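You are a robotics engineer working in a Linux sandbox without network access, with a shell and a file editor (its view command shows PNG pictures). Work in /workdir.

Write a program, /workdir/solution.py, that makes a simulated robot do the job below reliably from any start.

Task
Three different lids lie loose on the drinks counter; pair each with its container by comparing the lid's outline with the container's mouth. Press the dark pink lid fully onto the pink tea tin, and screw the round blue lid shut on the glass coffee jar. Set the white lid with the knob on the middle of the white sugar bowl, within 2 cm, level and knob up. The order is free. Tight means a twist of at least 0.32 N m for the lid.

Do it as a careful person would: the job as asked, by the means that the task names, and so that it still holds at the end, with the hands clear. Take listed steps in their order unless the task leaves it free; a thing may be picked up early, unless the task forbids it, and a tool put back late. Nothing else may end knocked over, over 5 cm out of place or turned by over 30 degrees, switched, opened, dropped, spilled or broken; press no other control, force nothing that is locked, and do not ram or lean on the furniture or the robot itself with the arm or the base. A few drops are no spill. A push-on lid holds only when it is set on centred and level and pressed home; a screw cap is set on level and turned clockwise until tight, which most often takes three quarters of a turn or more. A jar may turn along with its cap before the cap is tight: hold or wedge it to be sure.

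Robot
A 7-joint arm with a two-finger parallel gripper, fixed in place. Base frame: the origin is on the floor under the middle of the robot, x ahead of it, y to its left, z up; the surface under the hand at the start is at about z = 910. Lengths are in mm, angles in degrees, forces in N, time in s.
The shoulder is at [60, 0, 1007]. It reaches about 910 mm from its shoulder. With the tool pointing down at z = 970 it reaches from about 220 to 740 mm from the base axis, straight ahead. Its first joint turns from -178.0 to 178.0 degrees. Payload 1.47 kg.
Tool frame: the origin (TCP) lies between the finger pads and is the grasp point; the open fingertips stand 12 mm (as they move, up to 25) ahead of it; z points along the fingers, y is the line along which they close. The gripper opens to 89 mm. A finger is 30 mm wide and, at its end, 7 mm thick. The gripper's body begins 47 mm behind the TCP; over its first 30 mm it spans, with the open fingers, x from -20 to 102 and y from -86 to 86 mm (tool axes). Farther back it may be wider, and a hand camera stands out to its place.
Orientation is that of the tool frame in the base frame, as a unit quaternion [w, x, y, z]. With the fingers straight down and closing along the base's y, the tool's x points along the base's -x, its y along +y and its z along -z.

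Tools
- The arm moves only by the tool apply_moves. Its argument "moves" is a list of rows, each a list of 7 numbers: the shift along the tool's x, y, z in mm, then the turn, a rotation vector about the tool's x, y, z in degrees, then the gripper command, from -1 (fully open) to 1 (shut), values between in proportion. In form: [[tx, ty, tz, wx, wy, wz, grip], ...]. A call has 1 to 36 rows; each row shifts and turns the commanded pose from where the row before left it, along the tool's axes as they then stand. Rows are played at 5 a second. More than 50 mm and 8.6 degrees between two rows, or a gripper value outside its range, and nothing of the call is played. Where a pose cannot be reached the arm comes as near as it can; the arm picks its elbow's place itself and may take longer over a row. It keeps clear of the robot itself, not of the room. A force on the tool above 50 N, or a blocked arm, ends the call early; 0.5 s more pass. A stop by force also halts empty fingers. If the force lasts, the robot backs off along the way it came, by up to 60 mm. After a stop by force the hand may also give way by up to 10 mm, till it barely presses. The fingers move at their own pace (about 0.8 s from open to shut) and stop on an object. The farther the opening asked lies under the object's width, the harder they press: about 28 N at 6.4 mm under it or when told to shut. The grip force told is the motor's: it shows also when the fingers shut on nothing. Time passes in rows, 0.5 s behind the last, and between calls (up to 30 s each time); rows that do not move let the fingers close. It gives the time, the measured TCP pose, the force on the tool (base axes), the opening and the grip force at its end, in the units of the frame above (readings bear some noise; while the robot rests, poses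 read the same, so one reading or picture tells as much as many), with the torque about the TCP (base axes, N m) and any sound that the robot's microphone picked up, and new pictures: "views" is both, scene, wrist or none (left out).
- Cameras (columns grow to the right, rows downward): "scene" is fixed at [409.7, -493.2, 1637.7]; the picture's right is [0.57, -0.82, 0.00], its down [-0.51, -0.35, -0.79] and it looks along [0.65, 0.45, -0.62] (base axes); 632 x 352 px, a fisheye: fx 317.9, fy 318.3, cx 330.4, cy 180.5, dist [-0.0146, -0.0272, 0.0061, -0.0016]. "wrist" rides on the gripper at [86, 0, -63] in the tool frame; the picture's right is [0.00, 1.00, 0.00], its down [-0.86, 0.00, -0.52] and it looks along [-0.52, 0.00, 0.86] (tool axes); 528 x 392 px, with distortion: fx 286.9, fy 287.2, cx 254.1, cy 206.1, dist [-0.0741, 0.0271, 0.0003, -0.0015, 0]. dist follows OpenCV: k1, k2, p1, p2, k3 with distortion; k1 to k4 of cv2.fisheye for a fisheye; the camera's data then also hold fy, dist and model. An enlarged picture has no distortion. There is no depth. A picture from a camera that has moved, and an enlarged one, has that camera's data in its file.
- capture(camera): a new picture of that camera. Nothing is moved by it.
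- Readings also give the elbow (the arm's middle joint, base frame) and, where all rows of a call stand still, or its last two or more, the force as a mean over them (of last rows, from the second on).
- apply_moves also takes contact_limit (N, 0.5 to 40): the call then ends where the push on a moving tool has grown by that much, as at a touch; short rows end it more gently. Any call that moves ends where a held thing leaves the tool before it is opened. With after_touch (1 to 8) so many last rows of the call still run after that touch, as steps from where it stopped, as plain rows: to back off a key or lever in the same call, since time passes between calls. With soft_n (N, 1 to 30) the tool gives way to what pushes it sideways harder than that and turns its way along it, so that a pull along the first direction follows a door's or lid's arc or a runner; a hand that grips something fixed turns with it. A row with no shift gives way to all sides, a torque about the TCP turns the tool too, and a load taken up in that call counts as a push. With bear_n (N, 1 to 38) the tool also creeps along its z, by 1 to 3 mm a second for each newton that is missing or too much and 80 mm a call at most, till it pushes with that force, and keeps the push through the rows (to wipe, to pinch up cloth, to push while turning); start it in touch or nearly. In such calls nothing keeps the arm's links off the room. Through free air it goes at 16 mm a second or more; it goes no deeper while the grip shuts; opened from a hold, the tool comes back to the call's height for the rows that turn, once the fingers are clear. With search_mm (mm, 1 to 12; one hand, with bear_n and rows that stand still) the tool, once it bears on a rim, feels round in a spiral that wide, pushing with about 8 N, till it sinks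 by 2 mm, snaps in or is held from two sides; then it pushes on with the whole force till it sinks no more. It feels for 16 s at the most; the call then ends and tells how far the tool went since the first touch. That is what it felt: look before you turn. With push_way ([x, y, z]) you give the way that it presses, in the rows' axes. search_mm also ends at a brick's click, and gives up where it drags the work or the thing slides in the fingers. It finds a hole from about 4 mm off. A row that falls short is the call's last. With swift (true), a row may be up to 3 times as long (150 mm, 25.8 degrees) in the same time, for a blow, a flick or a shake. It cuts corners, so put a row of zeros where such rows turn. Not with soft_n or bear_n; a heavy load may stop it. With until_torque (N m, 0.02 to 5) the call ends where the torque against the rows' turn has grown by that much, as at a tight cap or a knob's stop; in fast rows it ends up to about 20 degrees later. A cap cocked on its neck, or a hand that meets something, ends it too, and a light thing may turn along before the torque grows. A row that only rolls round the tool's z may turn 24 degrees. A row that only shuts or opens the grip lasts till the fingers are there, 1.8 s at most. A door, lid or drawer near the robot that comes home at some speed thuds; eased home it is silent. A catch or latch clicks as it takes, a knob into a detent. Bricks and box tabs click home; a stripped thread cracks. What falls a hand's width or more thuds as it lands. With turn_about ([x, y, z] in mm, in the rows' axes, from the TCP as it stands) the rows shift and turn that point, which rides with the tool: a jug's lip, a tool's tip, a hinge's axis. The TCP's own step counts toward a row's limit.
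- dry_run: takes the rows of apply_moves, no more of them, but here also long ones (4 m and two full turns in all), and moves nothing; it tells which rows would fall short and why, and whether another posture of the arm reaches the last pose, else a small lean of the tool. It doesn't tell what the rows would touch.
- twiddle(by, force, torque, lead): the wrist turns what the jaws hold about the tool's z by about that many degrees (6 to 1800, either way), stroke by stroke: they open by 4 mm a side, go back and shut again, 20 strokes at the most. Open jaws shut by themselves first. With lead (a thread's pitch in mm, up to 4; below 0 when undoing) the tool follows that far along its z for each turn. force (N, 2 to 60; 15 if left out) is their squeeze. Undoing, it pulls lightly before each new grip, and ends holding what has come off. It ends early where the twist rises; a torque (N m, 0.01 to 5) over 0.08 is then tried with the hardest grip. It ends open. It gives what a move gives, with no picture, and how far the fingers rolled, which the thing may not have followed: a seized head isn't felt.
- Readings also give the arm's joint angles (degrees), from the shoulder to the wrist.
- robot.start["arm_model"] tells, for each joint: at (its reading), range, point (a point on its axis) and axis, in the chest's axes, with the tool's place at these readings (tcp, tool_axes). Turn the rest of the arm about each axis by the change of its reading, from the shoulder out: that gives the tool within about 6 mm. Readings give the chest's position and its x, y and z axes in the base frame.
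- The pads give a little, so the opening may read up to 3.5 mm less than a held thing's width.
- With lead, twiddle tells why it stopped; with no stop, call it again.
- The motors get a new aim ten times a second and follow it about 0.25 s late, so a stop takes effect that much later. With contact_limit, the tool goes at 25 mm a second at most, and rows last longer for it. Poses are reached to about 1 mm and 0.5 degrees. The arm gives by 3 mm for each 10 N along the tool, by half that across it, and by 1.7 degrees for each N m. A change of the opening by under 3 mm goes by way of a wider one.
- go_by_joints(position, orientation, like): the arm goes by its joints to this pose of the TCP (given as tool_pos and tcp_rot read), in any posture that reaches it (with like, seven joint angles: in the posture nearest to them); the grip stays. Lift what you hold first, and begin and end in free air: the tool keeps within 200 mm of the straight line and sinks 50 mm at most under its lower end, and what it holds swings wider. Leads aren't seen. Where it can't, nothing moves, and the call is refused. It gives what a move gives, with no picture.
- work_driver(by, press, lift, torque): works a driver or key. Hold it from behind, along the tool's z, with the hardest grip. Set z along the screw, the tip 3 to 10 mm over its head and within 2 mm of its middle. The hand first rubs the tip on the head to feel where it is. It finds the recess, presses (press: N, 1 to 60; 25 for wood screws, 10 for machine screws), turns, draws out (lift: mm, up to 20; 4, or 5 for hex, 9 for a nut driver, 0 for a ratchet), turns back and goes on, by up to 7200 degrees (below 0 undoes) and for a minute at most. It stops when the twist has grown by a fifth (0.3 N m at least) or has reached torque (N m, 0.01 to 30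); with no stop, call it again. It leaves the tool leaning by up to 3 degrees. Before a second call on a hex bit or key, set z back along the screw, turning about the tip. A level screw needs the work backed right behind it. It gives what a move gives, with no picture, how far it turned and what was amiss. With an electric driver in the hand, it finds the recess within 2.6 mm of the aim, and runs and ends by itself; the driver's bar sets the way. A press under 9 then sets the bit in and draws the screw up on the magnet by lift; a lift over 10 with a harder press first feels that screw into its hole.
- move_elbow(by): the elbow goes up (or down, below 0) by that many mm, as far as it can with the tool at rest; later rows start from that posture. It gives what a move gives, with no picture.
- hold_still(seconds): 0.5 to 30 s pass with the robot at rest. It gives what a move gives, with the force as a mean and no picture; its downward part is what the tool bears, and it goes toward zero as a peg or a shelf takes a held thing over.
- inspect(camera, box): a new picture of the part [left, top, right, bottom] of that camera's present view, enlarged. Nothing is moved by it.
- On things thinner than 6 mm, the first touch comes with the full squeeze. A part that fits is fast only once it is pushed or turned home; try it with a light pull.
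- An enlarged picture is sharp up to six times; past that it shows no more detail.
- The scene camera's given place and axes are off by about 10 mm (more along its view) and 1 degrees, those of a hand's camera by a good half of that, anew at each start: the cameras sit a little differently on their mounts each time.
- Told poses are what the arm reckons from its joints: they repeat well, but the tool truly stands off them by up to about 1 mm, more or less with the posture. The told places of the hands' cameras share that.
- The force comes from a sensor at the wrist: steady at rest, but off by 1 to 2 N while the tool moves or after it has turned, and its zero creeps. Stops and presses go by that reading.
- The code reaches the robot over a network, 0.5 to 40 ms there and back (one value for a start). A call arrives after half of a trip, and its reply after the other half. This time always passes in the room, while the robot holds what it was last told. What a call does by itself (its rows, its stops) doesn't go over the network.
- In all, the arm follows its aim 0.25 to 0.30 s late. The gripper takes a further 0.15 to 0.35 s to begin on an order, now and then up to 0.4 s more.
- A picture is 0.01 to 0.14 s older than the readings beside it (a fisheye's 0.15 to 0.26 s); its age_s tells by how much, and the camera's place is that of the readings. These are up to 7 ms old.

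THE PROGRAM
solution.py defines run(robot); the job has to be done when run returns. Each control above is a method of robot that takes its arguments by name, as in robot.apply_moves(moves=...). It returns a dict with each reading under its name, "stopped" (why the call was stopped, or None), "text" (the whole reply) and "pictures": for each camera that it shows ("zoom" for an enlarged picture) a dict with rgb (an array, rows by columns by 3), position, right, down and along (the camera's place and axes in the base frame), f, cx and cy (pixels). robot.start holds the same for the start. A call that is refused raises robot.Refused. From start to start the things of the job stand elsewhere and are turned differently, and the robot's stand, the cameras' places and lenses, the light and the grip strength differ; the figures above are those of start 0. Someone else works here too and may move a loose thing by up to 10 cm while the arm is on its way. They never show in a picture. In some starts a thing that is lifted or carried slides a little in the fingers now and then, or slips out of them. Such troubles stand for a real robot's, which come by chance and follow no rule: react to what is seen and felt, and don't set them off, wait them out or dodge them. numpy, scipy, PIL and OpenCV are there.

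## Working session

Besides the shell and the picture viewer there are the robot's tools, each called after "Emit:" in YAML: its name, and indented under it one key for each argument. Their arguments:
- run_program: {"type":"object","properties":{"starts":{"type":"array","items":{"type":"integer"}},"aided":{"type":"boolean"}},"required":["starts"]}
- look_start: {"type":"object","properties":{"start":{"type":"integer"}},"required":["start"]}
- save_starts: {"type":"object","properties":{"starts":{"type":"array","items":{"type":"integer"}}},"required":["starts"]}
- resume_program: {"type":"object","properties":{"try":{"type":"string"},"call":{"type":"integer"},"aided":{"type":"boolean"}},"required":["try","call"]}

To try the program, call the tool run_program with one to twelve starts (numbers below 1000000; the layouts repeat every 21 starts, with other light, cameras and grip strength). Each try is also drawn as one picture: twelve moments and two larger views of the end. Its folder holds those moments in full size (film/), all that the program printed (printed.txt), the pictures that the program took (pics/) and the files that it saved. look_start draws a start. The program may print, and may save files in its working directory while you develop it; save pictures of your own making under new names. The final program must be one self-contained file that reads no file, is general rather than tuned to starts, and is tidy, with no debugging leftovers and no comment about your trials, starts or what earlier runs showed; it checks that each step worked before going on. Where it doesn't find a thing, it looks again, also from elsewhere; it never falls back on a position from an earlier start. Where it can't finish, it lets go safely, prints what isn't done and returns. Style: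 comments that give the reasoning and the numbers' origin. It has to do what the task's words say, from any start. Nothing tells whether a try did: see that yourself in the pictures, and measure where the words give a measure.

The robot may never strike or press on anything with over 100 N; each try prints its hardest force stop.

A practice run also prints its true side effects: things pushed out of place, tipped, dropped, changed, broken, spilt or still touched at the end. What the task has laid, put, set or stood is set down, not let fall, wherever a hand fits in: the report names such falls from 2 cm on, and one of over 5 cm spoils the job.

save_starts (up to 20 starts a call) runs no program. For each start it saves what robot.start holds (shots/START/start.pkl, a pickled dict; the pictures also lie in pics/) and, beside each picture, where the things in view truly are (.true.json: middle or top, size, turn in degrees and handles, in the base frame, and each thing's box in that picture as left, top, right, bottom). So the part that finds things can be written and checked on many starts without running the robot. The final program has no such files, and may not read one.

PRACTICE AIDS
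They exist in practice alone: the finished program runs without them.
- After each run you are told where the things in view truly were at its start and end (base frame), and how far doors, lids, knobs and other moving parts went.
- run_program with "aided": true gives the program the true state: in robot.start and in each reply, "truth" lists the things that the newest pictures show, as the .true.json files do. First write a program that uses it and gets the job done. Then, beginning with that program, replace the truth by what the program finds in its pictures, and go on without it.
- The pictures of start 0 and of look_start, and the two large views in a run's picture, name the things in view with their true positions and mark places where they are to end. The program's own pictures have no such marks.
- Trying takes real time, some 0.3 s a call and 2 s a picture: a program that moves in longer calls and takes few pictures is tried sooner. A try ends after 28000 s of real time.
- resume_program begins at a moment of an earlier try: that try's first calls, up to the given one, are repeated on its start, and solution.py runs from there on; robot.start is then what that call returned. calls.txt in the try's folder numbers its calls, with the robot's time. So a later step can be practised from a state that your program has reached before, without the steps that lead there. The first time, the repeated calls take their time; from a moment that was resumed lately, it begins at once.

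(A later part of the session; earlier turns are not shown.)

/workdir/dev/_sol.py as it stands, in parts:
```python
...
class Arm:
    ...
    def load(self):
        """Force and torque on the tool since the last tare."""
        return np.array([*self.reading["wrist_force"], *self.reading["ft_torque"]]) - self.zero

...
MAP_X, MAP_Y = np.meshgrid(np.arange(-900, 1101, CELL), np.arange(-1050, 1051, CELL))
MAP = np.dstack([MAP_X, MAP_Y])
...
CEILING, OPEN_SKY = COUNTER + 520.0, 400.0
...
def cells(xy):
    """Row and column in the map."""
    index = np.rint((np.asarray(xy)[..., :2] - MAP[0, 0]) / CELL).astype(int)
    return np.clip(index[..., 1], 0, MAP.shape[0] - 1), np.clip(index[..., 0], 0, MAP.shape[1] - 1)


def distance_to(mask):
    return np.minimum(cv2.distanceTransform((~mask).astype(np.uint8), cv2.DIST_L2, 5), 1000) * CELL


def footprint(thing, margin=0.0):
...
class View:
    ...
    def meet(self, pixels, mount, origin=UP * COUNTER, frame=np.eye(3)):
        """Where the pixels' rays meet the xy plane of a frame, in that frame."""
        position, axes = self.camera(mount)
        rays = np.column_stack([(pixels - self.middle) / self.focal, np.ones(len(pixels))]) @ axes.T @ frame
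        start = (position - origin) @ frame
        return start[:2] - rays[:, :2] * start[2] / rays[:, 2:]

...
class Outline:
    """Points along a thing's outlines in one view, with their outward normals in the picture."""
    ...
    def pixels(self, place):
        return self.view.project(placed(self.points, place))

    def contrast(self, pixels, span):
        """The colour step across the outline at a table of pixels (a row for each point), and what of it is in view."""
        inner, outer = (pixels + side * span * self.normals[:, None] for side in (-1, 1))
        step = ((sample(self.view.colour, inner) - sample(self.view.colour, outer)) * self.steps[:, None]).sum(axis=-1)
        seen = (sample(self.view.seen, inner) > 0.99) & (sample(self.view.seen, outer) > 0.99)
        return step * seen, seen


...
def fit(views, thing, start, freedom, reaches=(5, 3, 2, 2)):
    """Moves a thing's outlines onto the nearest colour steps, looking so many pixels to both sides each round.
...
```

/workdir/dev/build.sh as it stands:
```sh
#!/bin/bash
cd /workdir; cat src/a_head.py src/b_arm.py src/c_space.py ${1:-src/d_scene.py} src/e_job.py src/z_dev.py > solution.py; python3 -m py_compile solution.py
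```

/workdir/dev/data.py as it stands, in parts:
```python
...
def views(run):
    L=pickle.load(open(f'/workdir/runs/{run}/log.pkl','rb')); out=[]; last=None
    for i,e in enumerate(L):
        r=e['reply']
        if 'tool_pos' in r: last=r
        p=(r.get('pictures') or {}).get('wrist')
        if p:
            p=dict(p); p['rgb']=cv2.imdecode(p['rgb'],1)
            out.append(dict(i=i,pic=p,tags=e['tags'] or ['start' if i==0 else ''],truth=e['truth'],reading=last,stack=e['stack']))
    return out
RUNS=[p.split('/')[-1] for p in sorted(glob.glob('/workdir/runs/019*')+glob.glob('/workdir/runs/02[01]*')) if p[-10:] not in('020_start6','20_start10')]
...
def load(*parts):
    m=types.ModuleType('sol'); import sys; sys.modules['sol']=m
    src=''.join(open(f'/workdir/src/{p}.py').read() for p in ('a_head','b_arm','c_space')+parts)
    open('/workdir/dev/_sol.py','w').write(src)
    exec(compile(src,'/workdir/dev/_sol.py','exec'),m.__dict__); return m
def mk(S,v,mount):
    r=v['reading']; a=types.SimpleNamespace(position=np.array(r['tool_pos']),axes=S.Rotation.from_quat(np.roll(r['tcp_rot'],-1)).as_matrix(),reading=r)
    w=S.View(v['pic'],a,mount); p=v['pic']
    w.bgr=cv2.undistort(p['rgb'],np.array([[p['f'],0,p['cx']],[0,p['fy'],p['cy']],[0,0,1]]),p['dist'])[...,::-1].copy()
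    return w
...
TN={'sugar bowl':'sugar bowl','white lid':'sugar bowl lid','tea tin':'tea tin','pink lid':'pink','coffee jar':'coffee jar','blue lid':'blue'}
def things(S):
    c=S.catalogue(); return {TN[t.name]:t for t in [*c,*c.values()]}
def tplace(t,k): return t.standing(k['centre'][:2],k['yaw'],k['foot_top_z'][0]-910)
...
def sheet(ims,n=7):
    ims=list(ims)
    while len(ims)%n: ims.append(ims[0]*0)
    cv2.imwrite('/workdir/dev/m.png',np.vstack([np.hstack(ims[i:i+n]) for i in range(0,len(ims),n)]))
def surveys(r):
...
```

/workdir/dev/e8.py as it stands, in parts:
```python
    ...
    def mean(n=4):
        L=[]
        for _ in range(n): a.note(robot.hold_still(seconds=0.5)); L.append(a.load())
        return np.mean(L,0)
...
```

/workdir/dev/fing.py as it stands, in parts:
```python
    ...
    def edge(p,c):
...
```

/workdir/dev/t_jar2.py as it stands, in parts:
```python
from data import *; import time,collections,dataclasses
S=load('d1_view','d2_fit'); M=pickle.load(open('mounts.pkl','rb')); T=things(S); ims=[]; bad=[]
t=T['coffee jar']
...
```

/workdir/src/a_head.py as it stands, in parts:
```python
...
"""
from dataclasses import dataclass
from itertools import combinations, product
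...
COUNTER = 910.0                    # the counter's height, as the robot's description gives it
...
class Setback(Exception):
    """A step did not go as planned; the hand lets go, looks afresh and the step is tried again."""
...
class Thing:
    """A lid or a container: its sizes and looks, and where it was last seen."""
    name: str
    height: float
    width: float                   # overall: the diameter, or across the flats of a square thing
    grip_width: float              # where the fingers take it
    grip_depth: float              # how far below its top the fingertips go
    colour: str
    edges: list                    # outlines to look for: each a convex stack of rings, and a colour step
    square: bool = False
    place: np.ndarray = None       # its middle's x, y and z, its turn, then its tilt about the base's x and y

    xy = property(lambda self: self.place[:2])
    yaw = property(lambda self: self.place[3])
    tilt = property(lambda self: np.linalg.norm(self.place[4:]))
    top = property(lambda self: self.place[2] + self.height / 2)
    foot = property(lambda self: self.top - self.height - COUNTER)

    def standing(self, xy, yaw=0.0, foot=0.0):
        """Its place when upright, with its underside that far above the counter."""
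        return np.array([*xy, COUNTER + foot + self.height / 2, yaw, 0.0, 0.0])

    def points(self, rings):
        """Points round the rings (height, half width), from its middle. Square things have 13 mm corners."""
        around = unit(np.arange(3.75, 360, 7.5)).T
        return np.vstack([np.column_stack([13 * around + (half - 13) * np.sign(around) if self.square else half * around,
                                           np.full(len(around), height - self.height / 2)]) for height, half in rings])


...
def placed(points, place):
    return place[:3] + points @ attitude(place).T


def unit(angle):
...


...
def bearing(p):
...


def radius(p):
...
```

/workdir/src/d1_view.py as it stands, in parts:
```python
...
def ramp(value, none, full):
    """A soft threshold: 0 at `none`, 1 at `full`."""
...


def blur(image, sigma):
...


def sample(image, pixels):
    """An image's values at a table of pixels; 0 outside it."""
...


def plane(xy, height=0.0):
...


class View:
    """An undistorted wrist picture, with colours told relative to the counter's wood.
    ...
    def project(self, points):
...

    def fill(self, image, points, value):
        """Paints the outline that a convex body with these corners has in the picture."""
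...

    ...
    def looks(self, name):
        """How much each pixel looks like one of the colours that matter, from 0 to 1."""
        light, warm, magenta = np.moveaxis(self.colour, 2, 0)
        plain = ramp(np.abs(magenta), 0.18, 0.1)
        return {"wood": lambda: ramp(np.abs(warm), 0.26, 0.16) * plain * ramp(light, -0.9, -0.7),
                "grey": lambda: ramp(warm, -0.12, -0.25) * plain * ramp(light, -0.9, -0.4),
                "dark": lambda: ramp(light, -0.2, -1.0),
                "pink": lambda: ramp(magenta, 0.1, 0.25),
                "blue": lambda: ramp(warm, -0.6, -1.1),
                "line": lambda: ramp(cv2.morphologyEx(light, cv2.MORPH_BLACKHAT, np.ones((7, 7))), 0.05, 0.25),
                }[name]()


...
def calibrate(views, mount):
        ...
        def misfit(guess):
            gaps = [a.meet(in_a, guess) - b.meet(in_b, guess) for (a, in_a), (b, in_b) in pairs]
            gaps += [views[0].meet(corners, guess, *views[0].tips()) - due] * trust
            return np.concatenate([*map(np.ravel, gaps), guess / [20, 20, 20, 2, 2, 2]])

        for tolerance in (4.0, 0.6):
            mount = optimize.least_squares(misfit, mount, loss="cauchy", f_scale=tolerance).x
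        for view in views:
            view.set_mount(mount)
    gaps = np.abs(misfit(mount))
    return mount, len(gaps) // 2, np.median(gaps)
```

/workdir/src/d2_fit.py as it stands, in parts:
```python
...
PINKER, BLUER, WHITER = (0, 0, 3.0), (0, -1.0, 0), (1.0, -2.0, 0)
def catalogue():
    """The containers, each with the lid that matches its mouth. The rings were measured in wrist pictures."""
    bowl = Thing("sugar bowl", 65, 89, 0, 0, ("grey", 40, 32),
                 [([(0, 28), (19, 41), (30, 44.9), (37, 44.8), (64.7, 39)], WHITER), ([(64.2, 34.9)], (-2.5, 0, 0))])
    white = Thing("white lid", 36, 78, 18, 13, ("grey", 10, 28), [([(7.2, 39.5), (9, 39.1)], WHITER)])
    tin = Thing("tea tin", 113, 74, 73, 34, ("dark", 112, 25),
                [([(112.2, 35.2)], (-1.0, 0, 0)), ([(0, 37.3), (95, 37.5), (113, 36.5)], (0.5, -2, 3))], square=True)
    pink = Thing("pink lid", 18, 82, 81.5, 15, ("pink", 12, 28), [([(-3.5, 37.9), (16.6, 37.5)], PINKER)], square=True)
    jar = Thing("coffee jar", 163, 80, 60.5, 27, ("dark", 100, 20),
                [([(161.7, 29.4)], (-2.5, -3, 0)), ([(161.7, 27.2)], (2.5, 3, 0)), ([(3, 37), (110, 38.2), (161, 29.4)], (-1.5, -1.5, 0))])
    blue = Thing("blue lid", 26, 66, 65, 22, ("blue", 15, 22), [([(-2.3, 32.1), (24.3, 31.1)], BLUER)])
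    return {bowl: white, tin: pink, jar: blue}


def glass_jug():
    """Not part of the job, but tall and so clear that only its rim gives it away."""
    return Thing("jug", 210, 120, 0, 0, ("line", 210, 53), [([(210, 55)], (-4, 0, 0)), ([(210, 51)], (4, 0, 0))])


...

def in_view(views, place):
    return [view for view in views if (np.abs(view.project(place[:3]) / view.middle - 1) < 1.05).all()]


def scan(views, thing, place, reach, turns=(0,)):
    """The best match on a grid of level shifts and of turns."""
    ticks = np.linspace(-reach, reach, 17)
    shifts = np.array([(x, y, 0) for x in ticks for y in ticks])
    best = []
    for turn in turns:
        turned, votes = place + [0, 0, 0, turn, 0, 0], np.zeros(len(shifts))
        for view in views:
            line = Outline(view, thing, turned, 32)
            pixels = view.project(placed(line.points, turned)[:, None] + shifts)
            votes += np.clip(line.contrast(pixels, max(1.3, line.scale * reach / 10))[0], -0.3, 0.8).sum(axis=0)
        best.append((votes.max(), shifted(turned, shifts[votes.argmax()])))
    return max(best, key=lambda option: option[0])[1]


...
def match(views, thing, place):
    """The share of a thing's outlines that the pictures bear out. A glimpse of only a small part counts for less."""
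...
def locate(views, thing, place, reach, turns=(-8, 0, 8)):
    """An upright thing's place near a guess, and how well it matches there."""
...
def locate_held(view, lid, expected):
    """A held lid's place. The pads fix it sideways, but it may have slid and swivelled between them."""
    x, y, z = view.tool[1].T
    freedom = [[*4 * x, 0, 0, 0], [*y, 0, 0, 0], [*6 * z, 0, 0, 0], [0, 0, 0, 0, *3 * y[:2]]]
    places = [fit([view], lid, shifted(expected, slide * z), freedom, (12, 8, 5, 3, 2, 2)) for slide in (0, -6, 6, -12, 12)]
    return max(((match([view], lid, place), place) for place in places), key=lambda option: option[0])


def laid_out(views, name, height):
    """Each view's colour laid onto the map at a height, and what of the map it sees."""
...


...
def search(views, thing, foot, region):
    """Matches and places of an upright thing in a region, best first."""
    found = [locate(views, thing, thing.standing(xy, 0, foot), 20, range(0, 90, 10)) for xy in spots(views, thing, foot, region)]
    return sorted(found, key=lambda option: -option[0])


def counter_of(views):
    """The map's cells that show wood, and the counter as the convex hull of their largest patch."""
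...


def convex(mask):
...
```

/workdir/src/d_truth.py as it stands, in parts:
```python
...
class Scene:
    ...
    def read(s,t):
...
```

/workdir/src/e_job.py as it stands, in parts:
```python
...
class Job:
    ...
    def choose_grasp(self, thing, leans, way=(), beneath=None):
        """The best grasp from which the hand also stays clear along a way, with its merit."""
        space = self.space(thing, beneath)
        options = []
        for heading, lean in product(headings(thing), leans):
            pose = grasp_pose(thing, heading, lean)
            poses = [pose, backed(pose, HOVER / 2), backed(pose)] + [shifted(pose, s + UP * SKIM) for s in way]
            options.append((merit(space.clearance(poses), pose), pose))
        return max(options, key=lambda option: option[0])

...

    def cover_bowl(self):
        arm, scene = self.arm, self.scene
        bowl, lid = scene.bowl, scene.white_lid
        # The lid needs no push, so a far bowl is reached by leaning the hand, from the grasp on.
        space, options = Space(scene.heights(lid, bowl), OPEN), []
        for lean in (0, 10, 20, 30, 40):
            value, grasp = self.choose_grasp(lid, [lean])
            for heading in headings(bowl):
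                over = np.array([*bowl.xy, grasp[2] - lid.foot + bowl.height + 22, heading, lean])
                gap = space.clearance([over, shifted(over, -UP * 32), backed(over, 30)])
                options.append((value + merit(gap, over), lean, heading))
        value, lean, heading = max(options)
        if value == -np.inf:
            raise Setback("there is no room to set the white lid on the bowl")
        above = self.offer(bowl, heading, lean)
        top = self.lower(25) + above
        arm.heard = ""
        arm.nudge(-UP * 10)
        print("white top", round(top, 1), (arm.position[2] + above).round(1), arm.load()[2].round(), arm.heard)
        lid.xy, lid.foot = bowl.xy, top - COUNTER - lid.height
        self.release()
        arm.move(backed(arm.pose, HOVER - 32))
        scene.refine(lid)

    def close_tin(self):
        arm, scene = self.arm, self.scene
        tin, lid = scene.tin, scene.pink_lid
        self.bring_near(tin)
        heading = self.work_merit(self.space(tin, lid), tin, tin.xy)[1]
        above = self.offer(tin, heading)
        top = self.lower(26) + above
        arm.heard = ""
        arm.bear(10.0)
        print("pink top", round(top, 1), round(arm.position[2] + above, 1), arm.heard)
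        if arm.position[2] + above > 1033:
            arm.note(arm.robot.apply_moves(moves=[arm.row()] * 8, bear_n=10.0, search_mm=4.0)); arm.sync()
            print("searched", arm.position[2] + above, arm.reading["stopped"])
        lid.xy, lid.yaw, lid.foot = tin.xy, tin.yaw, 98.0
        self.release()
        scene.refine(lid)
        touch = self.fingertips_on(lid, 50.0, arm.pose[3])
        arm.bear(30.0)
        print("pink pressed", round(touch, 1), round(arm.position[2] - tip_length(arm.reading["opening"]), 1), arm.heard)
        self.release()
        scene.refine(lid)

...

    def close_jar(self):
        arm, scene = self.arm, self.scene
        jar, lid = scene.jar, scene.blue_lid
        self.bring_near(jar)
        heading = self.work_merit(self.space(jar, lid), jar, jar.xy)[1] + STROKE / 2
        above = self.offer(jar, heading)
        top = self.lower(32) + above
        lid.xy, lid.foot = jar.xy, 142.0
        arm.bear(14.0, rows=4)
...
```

View /workdir/dev/m.png

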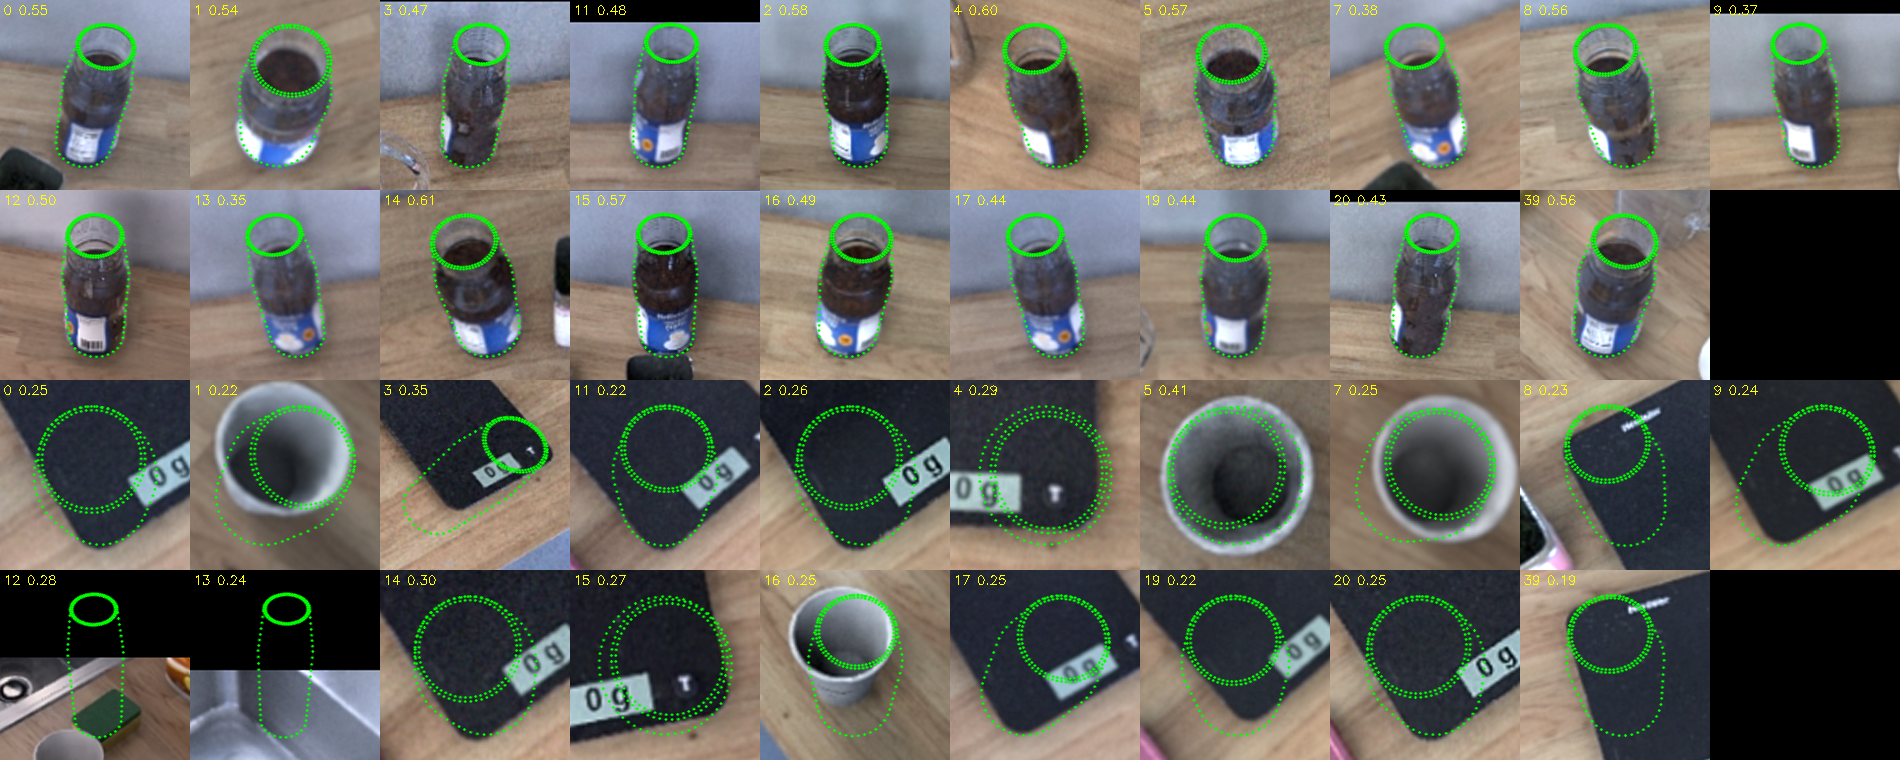

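```bash
cd /workdir && python3 - <<'E'
s=open('src/d1_view.py').read()
s=s.replace('''ramp(np.abs(warm), 0.26, 0.16) * plain''','''ramp(warm, -0.26, -0.16) * ramp(warm, 0.6, 0.45) * plain''')
s=s.replace('''                "pink": l''','''                "coffee": lambda: ramp(light, -0.15, -0.6) * ramp(warm, -0.65, -0.3),
                "pink": l''')
s=s.replace('''    gaps = np.abs(misfit(mount))
    return mount, len(gaps) // 2, np.median(gaps)
''','''    gaps = np.abs(misfit(mount))
    if sum(len(pixels) for (_, pixels), _ in pairs) < 100 or np.median(gaps) > 1:
        raise Setback("the counter's grain does not show well enough to check the camera")
    return mount
''')
open('src/d1_view.py','w').write(s)
s=open('src/d2_fit.py').read()
s=s.replace('("dark", 100, 20)','("coffee", 85, 20)').replace('count=4','count=6').replace("foot), 20, range(0","foot), 25, range(0")
s=s.replace('("line", 210, 53), [([(210, 55)], (-4, 0, 0)), ([(210, 51)], (4, 0, 0))]','("line", 210, 50), [([(210, 52)], (-4, 0, 0)), ([(210, 48)], (4, 0, 0))]')
s=s.replace("WHITER)])\n    tin","WHITER)], seat=58)\n    tin").replace("PINKER)], square=True)","PINKER)], square=True, seat=98)").replace("BLUER)])","BLUER)], seat=141)")
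open('src/d2_fit.py','w').write(s)
s=open('src/a_head.py').read()
s=s.replace("    square: bool = False\n","    square: bool = False\n    seat: float = 0.0              # a lid's underside above the counter when it is home\n").replace("import dataclass","import dataclass, replace").replace("    colour: str\n","    colour: tuple                  # its colour's name, with the height and radius of a ring that shows it\n")
open('src/a_head.py','w').write(s)
E
cat > src/d3_scene.py <<'E'
# ---------------------------------------------------------------------------------------------- the scene

class Scene:
    """What is known of the counter: where the six things are, and how high everything else stands."""

    def __init__(self, arm):
        self.arm = arm
        self.lids = catalogue()
        self.bowl, self.tin, self.jar = self.lids
        self.mount = None                                  # the camera mount's error, once it is measured
        self.clutter = np.zeros(MAP_X.shape)
        self.wood = np.zeros(MAP_X.shape, bool)

    def look(self):
        picture = self.arm.robot.capture(camera="wrist")["pictures"]["wrist"]
        return View(picture, self.arm, np.zeros(6) if self.mount is None else self.mount)

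    def found(self):
        return [thing for thing in (*self.lids, *self.lids.values()) if thing.place is not None]

    def update(self, views):
        """Finds everything anew in a survey's views. What does not show is left without a place."""
        wood, counter = counter_of(views)
        self.wood |= wood & counter
        region = counter.copy()
        for container, least in zip(self.lids, (0.66, 0.55, 0.3)):          # glass has only faint outlines
            lid = self.lids[container]
            raised = [([(lid.seat + height, half) for height, half in rings], step) for rings, step in lid.edges]
            name, height, ring = lid.colour
            covered = replace(container, edges=container.edges[-1:] + raised, colour=(name, lid.seat + height, ring))
            options = [option for option in search(views, container, 0, region) if option[0] > least]
            options += [option for option in search(views, covered, 0, region) if option[0] > 0.66]
            container.place = best(options)[1]
            if options:
                region &= ~footprint(container, 15)
        for container, lid in self.lids.items():
            lid.place = self.find_lid(views, container, region)
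        self.clutter = self.carve(views, counter)
        self.add_jug(views, region)

    def find_lid(self, views, container, region):
        lid = self.lids[container]
        options = search(views, lid, 0, region)
        if container.place is not None:
            score, place = locate(views, lid, lid.standing(container.xy, container.yaw, lid.seat), 10)
            if container is self.bowl:
                # White on white, the bowl's rim passes for the lid's edge. What tells is whether the mouth shows.
                score = 1 - match(views, replace(container, edges=container.edges[:1]), container.place)
            options.append((score, place))
        score, place = best(options)
        return place if score > 0.7 else None

    def carve(self, views, counter):
        """A height map of the other things: a column is as high as no view sees the counter through it."""
        # The kitchen scale is black and flat. Once the dark containers are accounted for, black is background too.
        black_is_flat = all(container.place is not None for container in self.lids)
        layers = []
        for view in views:
            unexplained = view.seen.copy()
            for thing in self.found():
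                rings = [(height, thing.width / 2 + 7) for height in (0, thing.height + 4)]
                view.fill(unexplained, placed(thing.points(rings), thing.place), 0)
            wood = view.looks("wood")
            flat = np.maximum(wood, ramp(view.looks("dark"), 0.2, 0.5) * black_is_flat)
            layers.append(np.dstack([unexplained, blur(wood, 1) * unexplained, blur(flat, 1) * unexplained]))
        heights, solid = np.zeros(MAP_X.shape), counter.copy()
        for height in (0, *range(30, 280, 10)):
            seen, wood, flat = np.moveaxis(sum(sample(layer, view.project(plane(MAP, height)))
                                               for view, layer in zip(views, layers)), 2, 0)
            solid &= flat < 0.3 + 0.2 * seen if height else wood < np.minimum(seen - 0.5, 0.9)
            solid = ndimage.binary_opening(ndimage.binary_fill_holes(solid), np.ones((3, 3)))
            heights[solid] = max(height + 10, 22)
        heights = ndimage.grey_dilation(heights, 5 * np.ones(2, int)) * (distance_to(heights > 0) < 6)
        # Whatever lies beyond the counter, seen from the robot, counts as wall.
        heights[~convex(counter | (radius(MAP) < 500))] = CEILING - COUNTER
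        return heights

    def add_jug(self, views, region):
        jug = glass_jug()
        score, jug.place = best(search(views, jug, 0, region & (distance_to(self.wood) < 70)))
        if score > 0.3:
            # Its handle, 85 mm out, is where the views are least like wood.
            handles = jug.xy + 85 * unit(np.arange(0, 360, 10)).T
            wood, seen = np.sum([laid_out(views, "wood", height) for height in (90, 120, 150)], axis=(0, 2))
            handle = handles[np.argmin(blur((wood + 1) / (seen + 1), 1)[cells(handles)])]
            covered = footprint(jug) | (np.linalg.norm(MAP - handle, axis=-1) < 30)
            self.clutter = np.maximum(self.clutter, jug.height * covered)

    def heights(self, *without):
        heights = self.clutter.copy()
        for thing in self.found():
            if thing not in without:
                heights = np.maximum(heights, footprint(thing) * (thing.top - COUNTER))
        return heights

    def bare(self, *without):
        return self.wood & (self.heights(*without) == 0)


E
python3 - <<'E'
s=open('/workdir/src/d2_fit.py').read()
s=s.replace('''[([(0, 28), (19, 41), (30, 44.9), (37, 44.8), (64.7, 39)], WHITER), ([(64.2, 34.9)], (-2.5, 0, 0))]''','''[([(64.2, 34.9)], (-2.5, 0, 0)), ([(0, 28), (19, 41), (30, 44.9), (37, 44.8), (64.7, 39)], WHITER)]''')
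s=s.replace('''def in_view(''','''def best(options):
    """The pair (score, place) with the highest score."""
    return max(options, key=lambda option: option[0], default=(-np.inf, None))


def in_view(''')
s=s.replace("    best = []\n","    options = []\n").replace("best.append((votes","options.append((votes").replace("max(best, key=lambda option: option[0])[1]","best(options)[1]")
s=s.replace("max(((match([view], lid, place), place) for place in places), key=lambda option: option[0])","best((match([view], lid, place), place) for place in places)")
s=s.replace('''in a region, best first."""
    found = [''','''at its likeliest spots in a region."""
    return [''').replace('''    return sorted(found, key=lambda option: -option[0])
''','')
open('/workdir/src/d2_fit.py','w').write(s)
E
cd dev; cat > t_scene.py <<'E'
from data import *; import time,sys
S=load('d1_view','d2_fit','d3_scene'); M=pickle.load(open('mounts.pkl','rb')); ims=[]
for r in RUNS:
    sc=S.Scene(None); SV=surveys(r); o=r
    for j,V in enumerate([SV[0],SV[-1]]):
        W=[mk(S,v,M[r]) for v in V]; tr=V[-1]['truth']; t0=time.time(); sc.update(W)
        o+=' | '+' '.join('--' if t.place is None else f"{np.linalg.norm(t.place[:3]-tr[TN[t.name]]['centre']):.0f}" for t in [*sc.lids,*sc.lids.values()])+f' {time.time()-t0:.0f}s'
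        if j==0:
            H=sc.heights(); im=cv2.applyColorMap(np.uint8(np.clip(H*.85,0,255)),cv2.COLORMAP_TURBO); im[H==0]=0; im[sc.bare()]=(90,120,150)
            b=np.mean([S.bearing(t.xy) for t in sc.found()]); A=cv2.getRotationMatrix2D((192,210),b+90,1.6); A[:,2]+=[200-192,330-210]
            im=cv2.warpAffine(im,A,(400,310),flags=0); cv2.putText(im,r[9:],(3,300),0,.5,(255,255,255)); ims.append(im)
    print(o)
sheet(ims,5)
E
python3 t_scene.py
```

```text
019_start0 | 3 2 3 2 2 2 9s | 2 3 3 2 3 4 4s
019_start1 | 2 3 1 2 2 2 5s | 2 3 2 2 2 3 3s
019_start3 | 1 1 1 1 0 0 4s | 1 2 1 1 1 1 4s
020_start11 | 1 2 2 1 1 1 5s | 2 3 2 1 2 1 4s
020_start2 | 2 1 2 1 1 1 5s | 1 1 1 1 2 2 4s
020_start4 | 2 2 2 3 2 1 5s | 2 2 2 3 3 4 2s
020_start5 | 1 1 1 1 0 0 5s | 1 2 1 1 2 1 5s
020_start7 | 1 1 2 1 1 1 6s | 1 2 1 1 1 2 4s
020_start8 | 1 1 2 1 0 0 5s | 1 2 1 1 2 1 4s
020_start9 | 1 1 1 1 1 1 5s | 1 2 1 1 3 1 4s
021_start12 | 3 2 2 2 1 2 5s | 2 2 3 -- 2 4 3s
021_start13 | 1 2 2 1 1 1 5s | 2 3 1 1 2 1 4s
021_start14 | 1 1 1 0 1 0 5s | 1 1 1 1 1 2 4s
021_start15 | 1 2 2 2 1 1 7s | 2 2 1 1 3 2 4s
021_start16 | 1 2 1 2 0 1 6s | 2 1 2 2 3 3 4s
021_start17 | 1 3 3 1 2 1 6s | 2 3 2 2 2 2 5s
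021_start19 | 1 1 2 1 1 0 6s | 1 1 2 0 0 3 4s
021_start20 | 3 6 8 3 3 3 6s | 6 8 8 5 7 7 4s
021_start39 | 1 1 1 1 0 1 8s | 1 2 1 1 2 1 4s
```

View /workdir/dev/m.png

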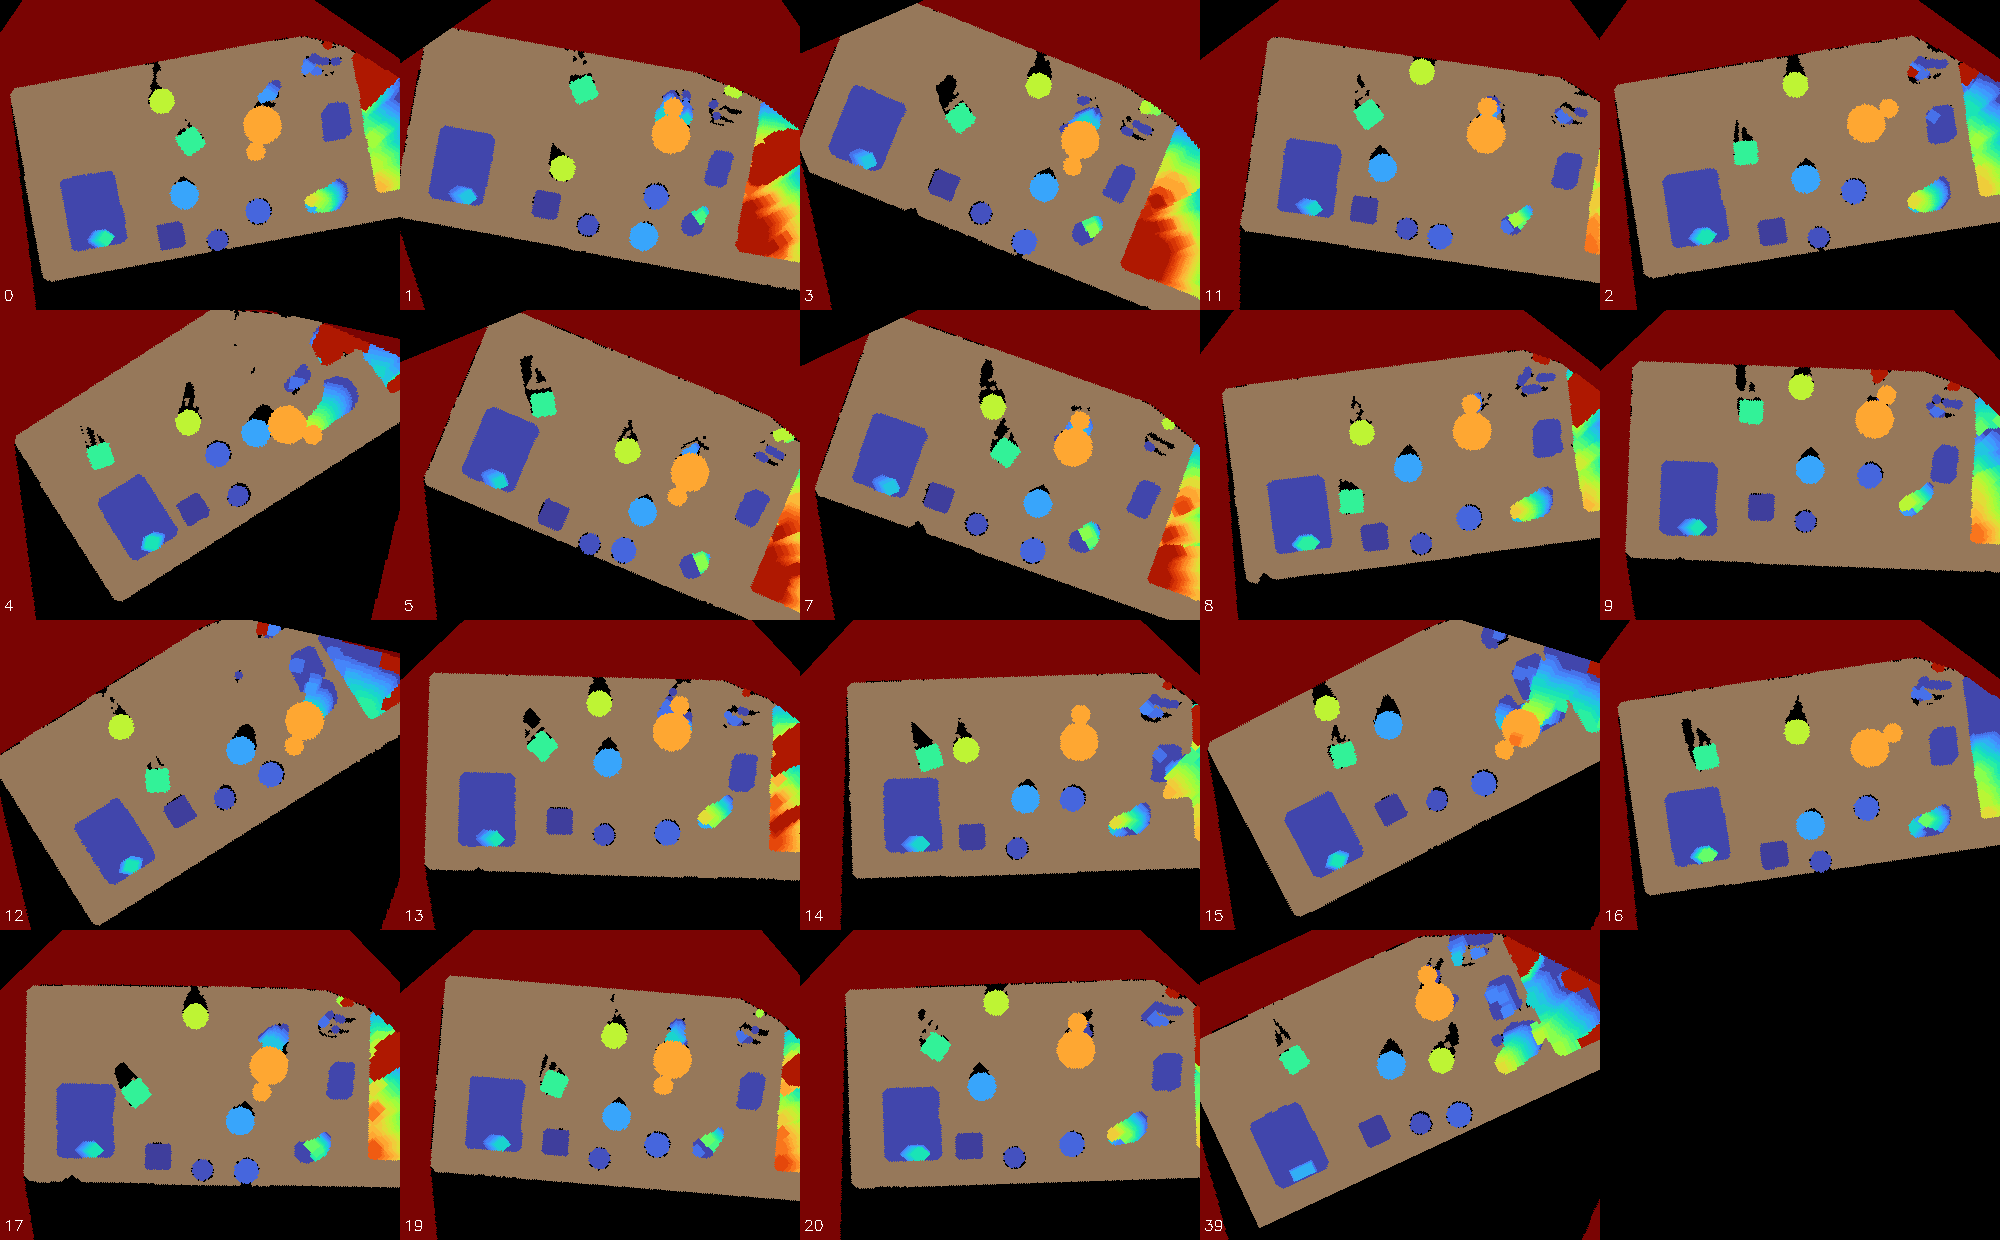

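```bash
cd /workdir/dev; cat > t_cal.py <<'E'
from data import *; import time,sys
S=load('d1_view','d2_fit'); M=pickle.load(open('mounts.pkl','rb')); T=things(S); G={}
for r in RUNS:
    obs=[]
    for v in views(r):
        tag=v['tags'][-1]; w=mk(S,v,M[r])
        for n,t in T.items():
            k=v['truth'].get(n)
            if not k or k['tilt']>1 or k['foot_top_z'][0]>911 or n=='coffee jar': continue
            if tag=='refine '+n or tag in('roll','survey'):
                p=tplace(t,k)
                if not S.in_view([w],p): continue
                L=S.Outline(w,t,p)
                if L.contrast(L.pixels(p)[:,None],2)[1].mean()<.9: continue
                q=S.fit([w],t,p,10*np.eye(6)[:2]); dz=[0,0,{'tea tin':56,'sugar bowl':20,'sugar bowl lid':-10}.get(n,0)]
                if S.match([w],t,q)>.7: obs.append((w,w.project(q[:3]+dz),p[:3]+dz))
    f=lambda m:np.concatenate([(w.meet(px[None],m,p*[0,0,1])[0]-p[:2]) for w,px,p in obs])
    m=S.optimize.least_squares(f,M[r],loss='soft_l1').x; G[r]=m
    print(r[9:],M[r],'diff',m-M[r],len(obs),f(M[r]).std().round(2),f(m).std().round(2))
print(np.mean([G[r]-M[r] for r in RUNS],0),np.std([G[r]-M[r] for r in RUNS],0)); pickle.dump(G,open('gmounts.pkl','wb'))
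E
python3 t_cal.py
```

```text
0 [ 1.36 -4.49  5.49 -0.3  -0.22 -0.28] diff [0.07 0.4  0.49 0.14 0.18 0.07] 33 1.18 1.01
1 [ 1.38  1.99  7.16 -0.73 -0.15  0.28] diff [ 0.83  0.85 -0.61  0.28 -0.16 -0.09] 35 0.86 0.7
3 [ 0.83 -0.13  1.46 -0.65 -0.24 -0.37] diff [ 0.56 -0.52  0.44 -0.04 -0.04 -0.01] 30 0.58 0.47
11 [-8.22 -1.47 -3.96 -0.92 -0.07  0.28] diff [ 0.62 -0.44  0.23 -0.06 -0.12 -0.02] 36 0.53 0.51
2 [-1.31 -0.89 -7.84 -0.22 -0.16 -0.77] diff [ 0.19 -0.07  0.03  0.05  0.03 -0.01] 34 0.71 0.69
4 [ 5.13 -3.8   8.6  -0.44  0.19  0.53] diff [-0.61  0.67 -0.52  0.16  0.17  0.19] 25 0.73 0.75
5 [ 6.37 -3.32  2.81 -0.13 -0.34 -0.18] diff [-0.26 -0.22  0.04  0.02  0.05  0.06] 32 0.58 0.52
7 [ 6.3   0.24 -3.32  0.19  0.34 -0.29] diff [ 0.12 -0.08 -0.23 -0.   -0.07  0.02] 30 0.63 0.57
8 [ 1.59  2.72 -4.75 -0.94 -0.46 -0.01] diff [-0.73 -0.05  0.23 -0.02  0.08  0.05] 32 0.48 0.44
9 [ 0.26 -2.14  6.46 -0.63  0.22 -0.21] diff [ 0.12  0.13  0.38 -0.01 -0.04 -0.01] 34 0.45 0.45
12 [-4.28  0.49 -3.35  0.15  0.04  0.43] diff [-0.07  0.15 -0.67  0.09  0.14  0.23] 33 1.1 0.76
13 [ 0.27 -0.86 -6.77  0.14 -0.3  -0.57] diff [-0.39  0.01  0.22 -0.02 -0.02 -0.03] 36 0.68 0.59
14 [ 6.18 -5.01 -1.33  0.12  0.2   0.71] diff [-0.16 -0.06 -0.08 -0.    0.04  0.05] 35 0.44 0.42
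15 [ 2.2  -3.46  4.06  0.16  0.34  0.36] diff [-0.33 -0.21  1.24 -0.06  0.06  0.07] 30 0.72 0.6
16 [-2.38  0.83  9.84  0.62 -0.16  0.18] diff [-0.6  -0.2   0.1   0.02  0.16  0.12] 36 0.74 0.64
17 [-0.79  2.94 -0.5  -0.27  0.29  0.25] diff [ 0.48 -0.24  0.75 -0.06 -0.16 -0.02] 34 1.04 0.9
19 [-0.48 -5.07 -4.79 -0.44  0.73 -0.01] diff [ 0.24  0.14 -0.24  0.09 -0.07 -0.06] 34 0.46 0.46
20 [ 3.44  1.04 -4.71 -0.1   0.08  0.22] diff [-0.25 -0.26  2.14 -0.36  0.11  0.09] 33 1.17 1.18
39 [-1.81  2.55 -6.19 -0.1   0.37  0.61] diff [-0.46 -0.06  0.01 -0.02  0.06  0.06] 30 0.46 0.42
[-0.03 -0.    0.21  0.01  0.02  0.04] [0.44 0.33 0.64 0.12 0.11 0.08]
```

```bash
cd /workdir/dev; cat > t_rim.py <<'E'
from data import *
for r in RUNS:
    L=pickle.load(open(f'../runs/{r}/log.pkl','rb'))
    for i,e in enumerate(L):
        st=e['stack']
        if 'lower' in st and st[-3] in('close_jar','close_tin','cover_bowl'):
            n,c={'close_jar':('blue','coffee jar'),'close_tin':('pink','tea tin'),'cover_bowl':('sugar bowl lid','sugar bowl')}[st[-3]]
            a,b=L[i-1]['reply'],e['reply']; F=np.subtract(b['wrist_force'],a['wrist_force']); T=np.subtract(b['ft_torque'],a['ft_torque'])
            j=max(k for k in range(i) if L[k]['tags']); tr=L[j]['truth']; p0=[x['reply'] for x in L[:j+1] if 'tool_pos' in x['reply']][-1]['tool_pos']
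            off=lambda q:np.subtract(tr[n]['centre'],tr[c]['centre'])[:2]+np.subtract(q['tool_pos'],p0)[:2]
            top=tr[n]['foot_top_z'][1]+b['tool_pos'][2]-p0[2]
            if n!='sugar bowl lid': print(r[9:],n,round(top),'off',off(a).round(1),off(b).round(1),'F',F.round(1),'cop',(np.array([-T[1],T[0]])*1000/F[2]).round())
E
python3 t_rim.py | sort -k2,3; grep -n "search" ../runs/02*/calls.txt | head -3
```

```text
15 blue 1077 off [ 0.6 -0.3] [0.7 0.1] F [1.  0.1 0.2] cop [-100. -100.]
1 blue 1079 off [0.  0.3] [0.2 0. ] F [ 0.8 -0.3  0.3] cop [-100.  233.]
3 blue 1079 off [0.1 0.2] [0.3 0.1] F [ 0.4 -0.4  0.2] cop [ -50. -150.]
7 blue 1079 off [0.6 0.5] [-0.1  0.8] F [-1.   0.7  0.4] cop [ 200. -425.]
8 blue 1079 off [-0.1  0. ] [0.1 0.8] F [0.9 0.4 1.3] cop [-54.   0.]
11 blue 1080 off [0.8 0.2] [0.8 0.1] F [-0.9  0.6  0.6] cop [217. -50.]
12 blue 1080 off [-0.1 -0.5] [0.  0.1] F [0.6 0.6 0.8] cop [-75. -62.]
13 blue 1080 off [ 0.  -0.4] [ 0.1 -0.6] F [0.1 0.1 0.9] cop [-67. -11.]
14 blue 1080 off [-0.6 -0.3] [-0.8  0.2] F [-0.1  0.6  0.8] cop [ -50. -200.]
16 blue 1080 off [0.8 0. ] [0.3 0.4] F [0.  0.7 0.4] cop [ 25. -75.]
17 blue 1080 off [0.1 0.2] [-0.6  0.2] F [-0.2 -0.1 -0.5] cop [-220. -280.]
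19 blue 1080 off [0.4 0. ] [0.4 0.1] F [ 0.7  0.5 -0.2] cop [100.  50.]
20 blue 1080 off [-0.3 -0.2] [-0.6 -0.1] F [-1.  -0.7  1.2] cop [83.  0.]
39 blue 1080 off [0.1 0. ] [-0.3  0.5] F [0.3 0.6 0.9] cop [-22. 100.]
5 blue 1080 off [ 0.4 -0.2] [ 0.3 -0.5] F [ 0.2 -0.2 -0.3] cop [300. 167.]
0 blue 1099 off [-0.6  0.3] [-0.4  0.5] F [-0.3 -0.1  0.6] cop [33. 33.]
2 blue 1099 off [0.4 0. ] [0.7 0. ] F [-0.2 -0.4  1.4] cop [36. 21.]
9 blue 1099 off [0.3 0.4] [0.8 0. ] F [0.  0.  1.1] cop [-36. -55.]
20 pink 1027 off [0.3 0.5] [-0.1 -0.1] F [-0.3 -0.2  1.2] cop [25. 25.]
39 pink 1027 off [-0.4 -0.1] [-0.3 -0.2] F [-0.5  0.3  0.9] cop [ 89. -33.]
0 pink 1028 off [-0.2  0. ] [0.  0.1] F [-0.2 -0.4  0.9] cop [22. 56.]
12 pink 1028 off [ 0.2 -0.7] [ 0.1 -0.8] F [0.  0.5 0.9] cop [ -44. -100.]
14 pink 1028 off [ 0.  -0.2] [ 0.3 -0.1] F [-0.4  0.   0.9] cop [ 11. -11.]
16 pink 1028 off [-0.6  0.1] [-0.2  0.3] F [0.  0.7 0.7] cop [  14. -171.]
19 pink 1028 off [0.2 0.8] [0.3 0.7] F [-0.1 -0.4  1. ] cop [-0. 50.]
2 pink 1028 off [0.2 0.4] [0.7 0.4] F [ 0.3 -0.4  0.3] cop [-200.  200.]
3 pink 1028 off [ 0.3 -0.1] [0.6 0.5] F [-0.4  0.1  1. ] cop [ 40. -20.]
5 pink 1028 off [ 0.2 -0.1] [ 0.4 -0.1] F [ 0.3 -0.1  0.5] cop [-100.    0.]
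8 pink 1028 off [0.6 0.3] [0.4 0.4] F [0.2 0.3 0.8] cop [-62. -25.]
9 pink 1028 off [-0.3  0.4] [-0.3  0.6] F [-0.3  0.2  0.8] cop [ 38. -38.]
15 pink 1029 off [-0.1 -0.4] [-0.4 -0.2] F [-0.2 -0.4  0.6] cop [ 83. 100.]
7 pink 1029 off [ 0.  -0.3] [0.4 0.1] F [-0.4  0.   0.1] cop [ 100. -100.]
17 pink 1030 off [-0.2 -0.2] [-0.2  0.2] F [0.  0.5 0.7] cop [14.  0.]
1 pink 1041 off [0.  0.7] [0.2 0.7] F [-0.1  0.3  0.6] cop [ -50. -100.]
11 pink 1041 off [ 0.6 -0.4] [ 0.3 -0.5] F [-1.  -0.6 -0.4] cop [-425. -125.]
13 pink 1041 off [-0.2  0.7] [-0.1  0.8] F [-0.5 -0.1  0.4] cop [225.  25.]
```

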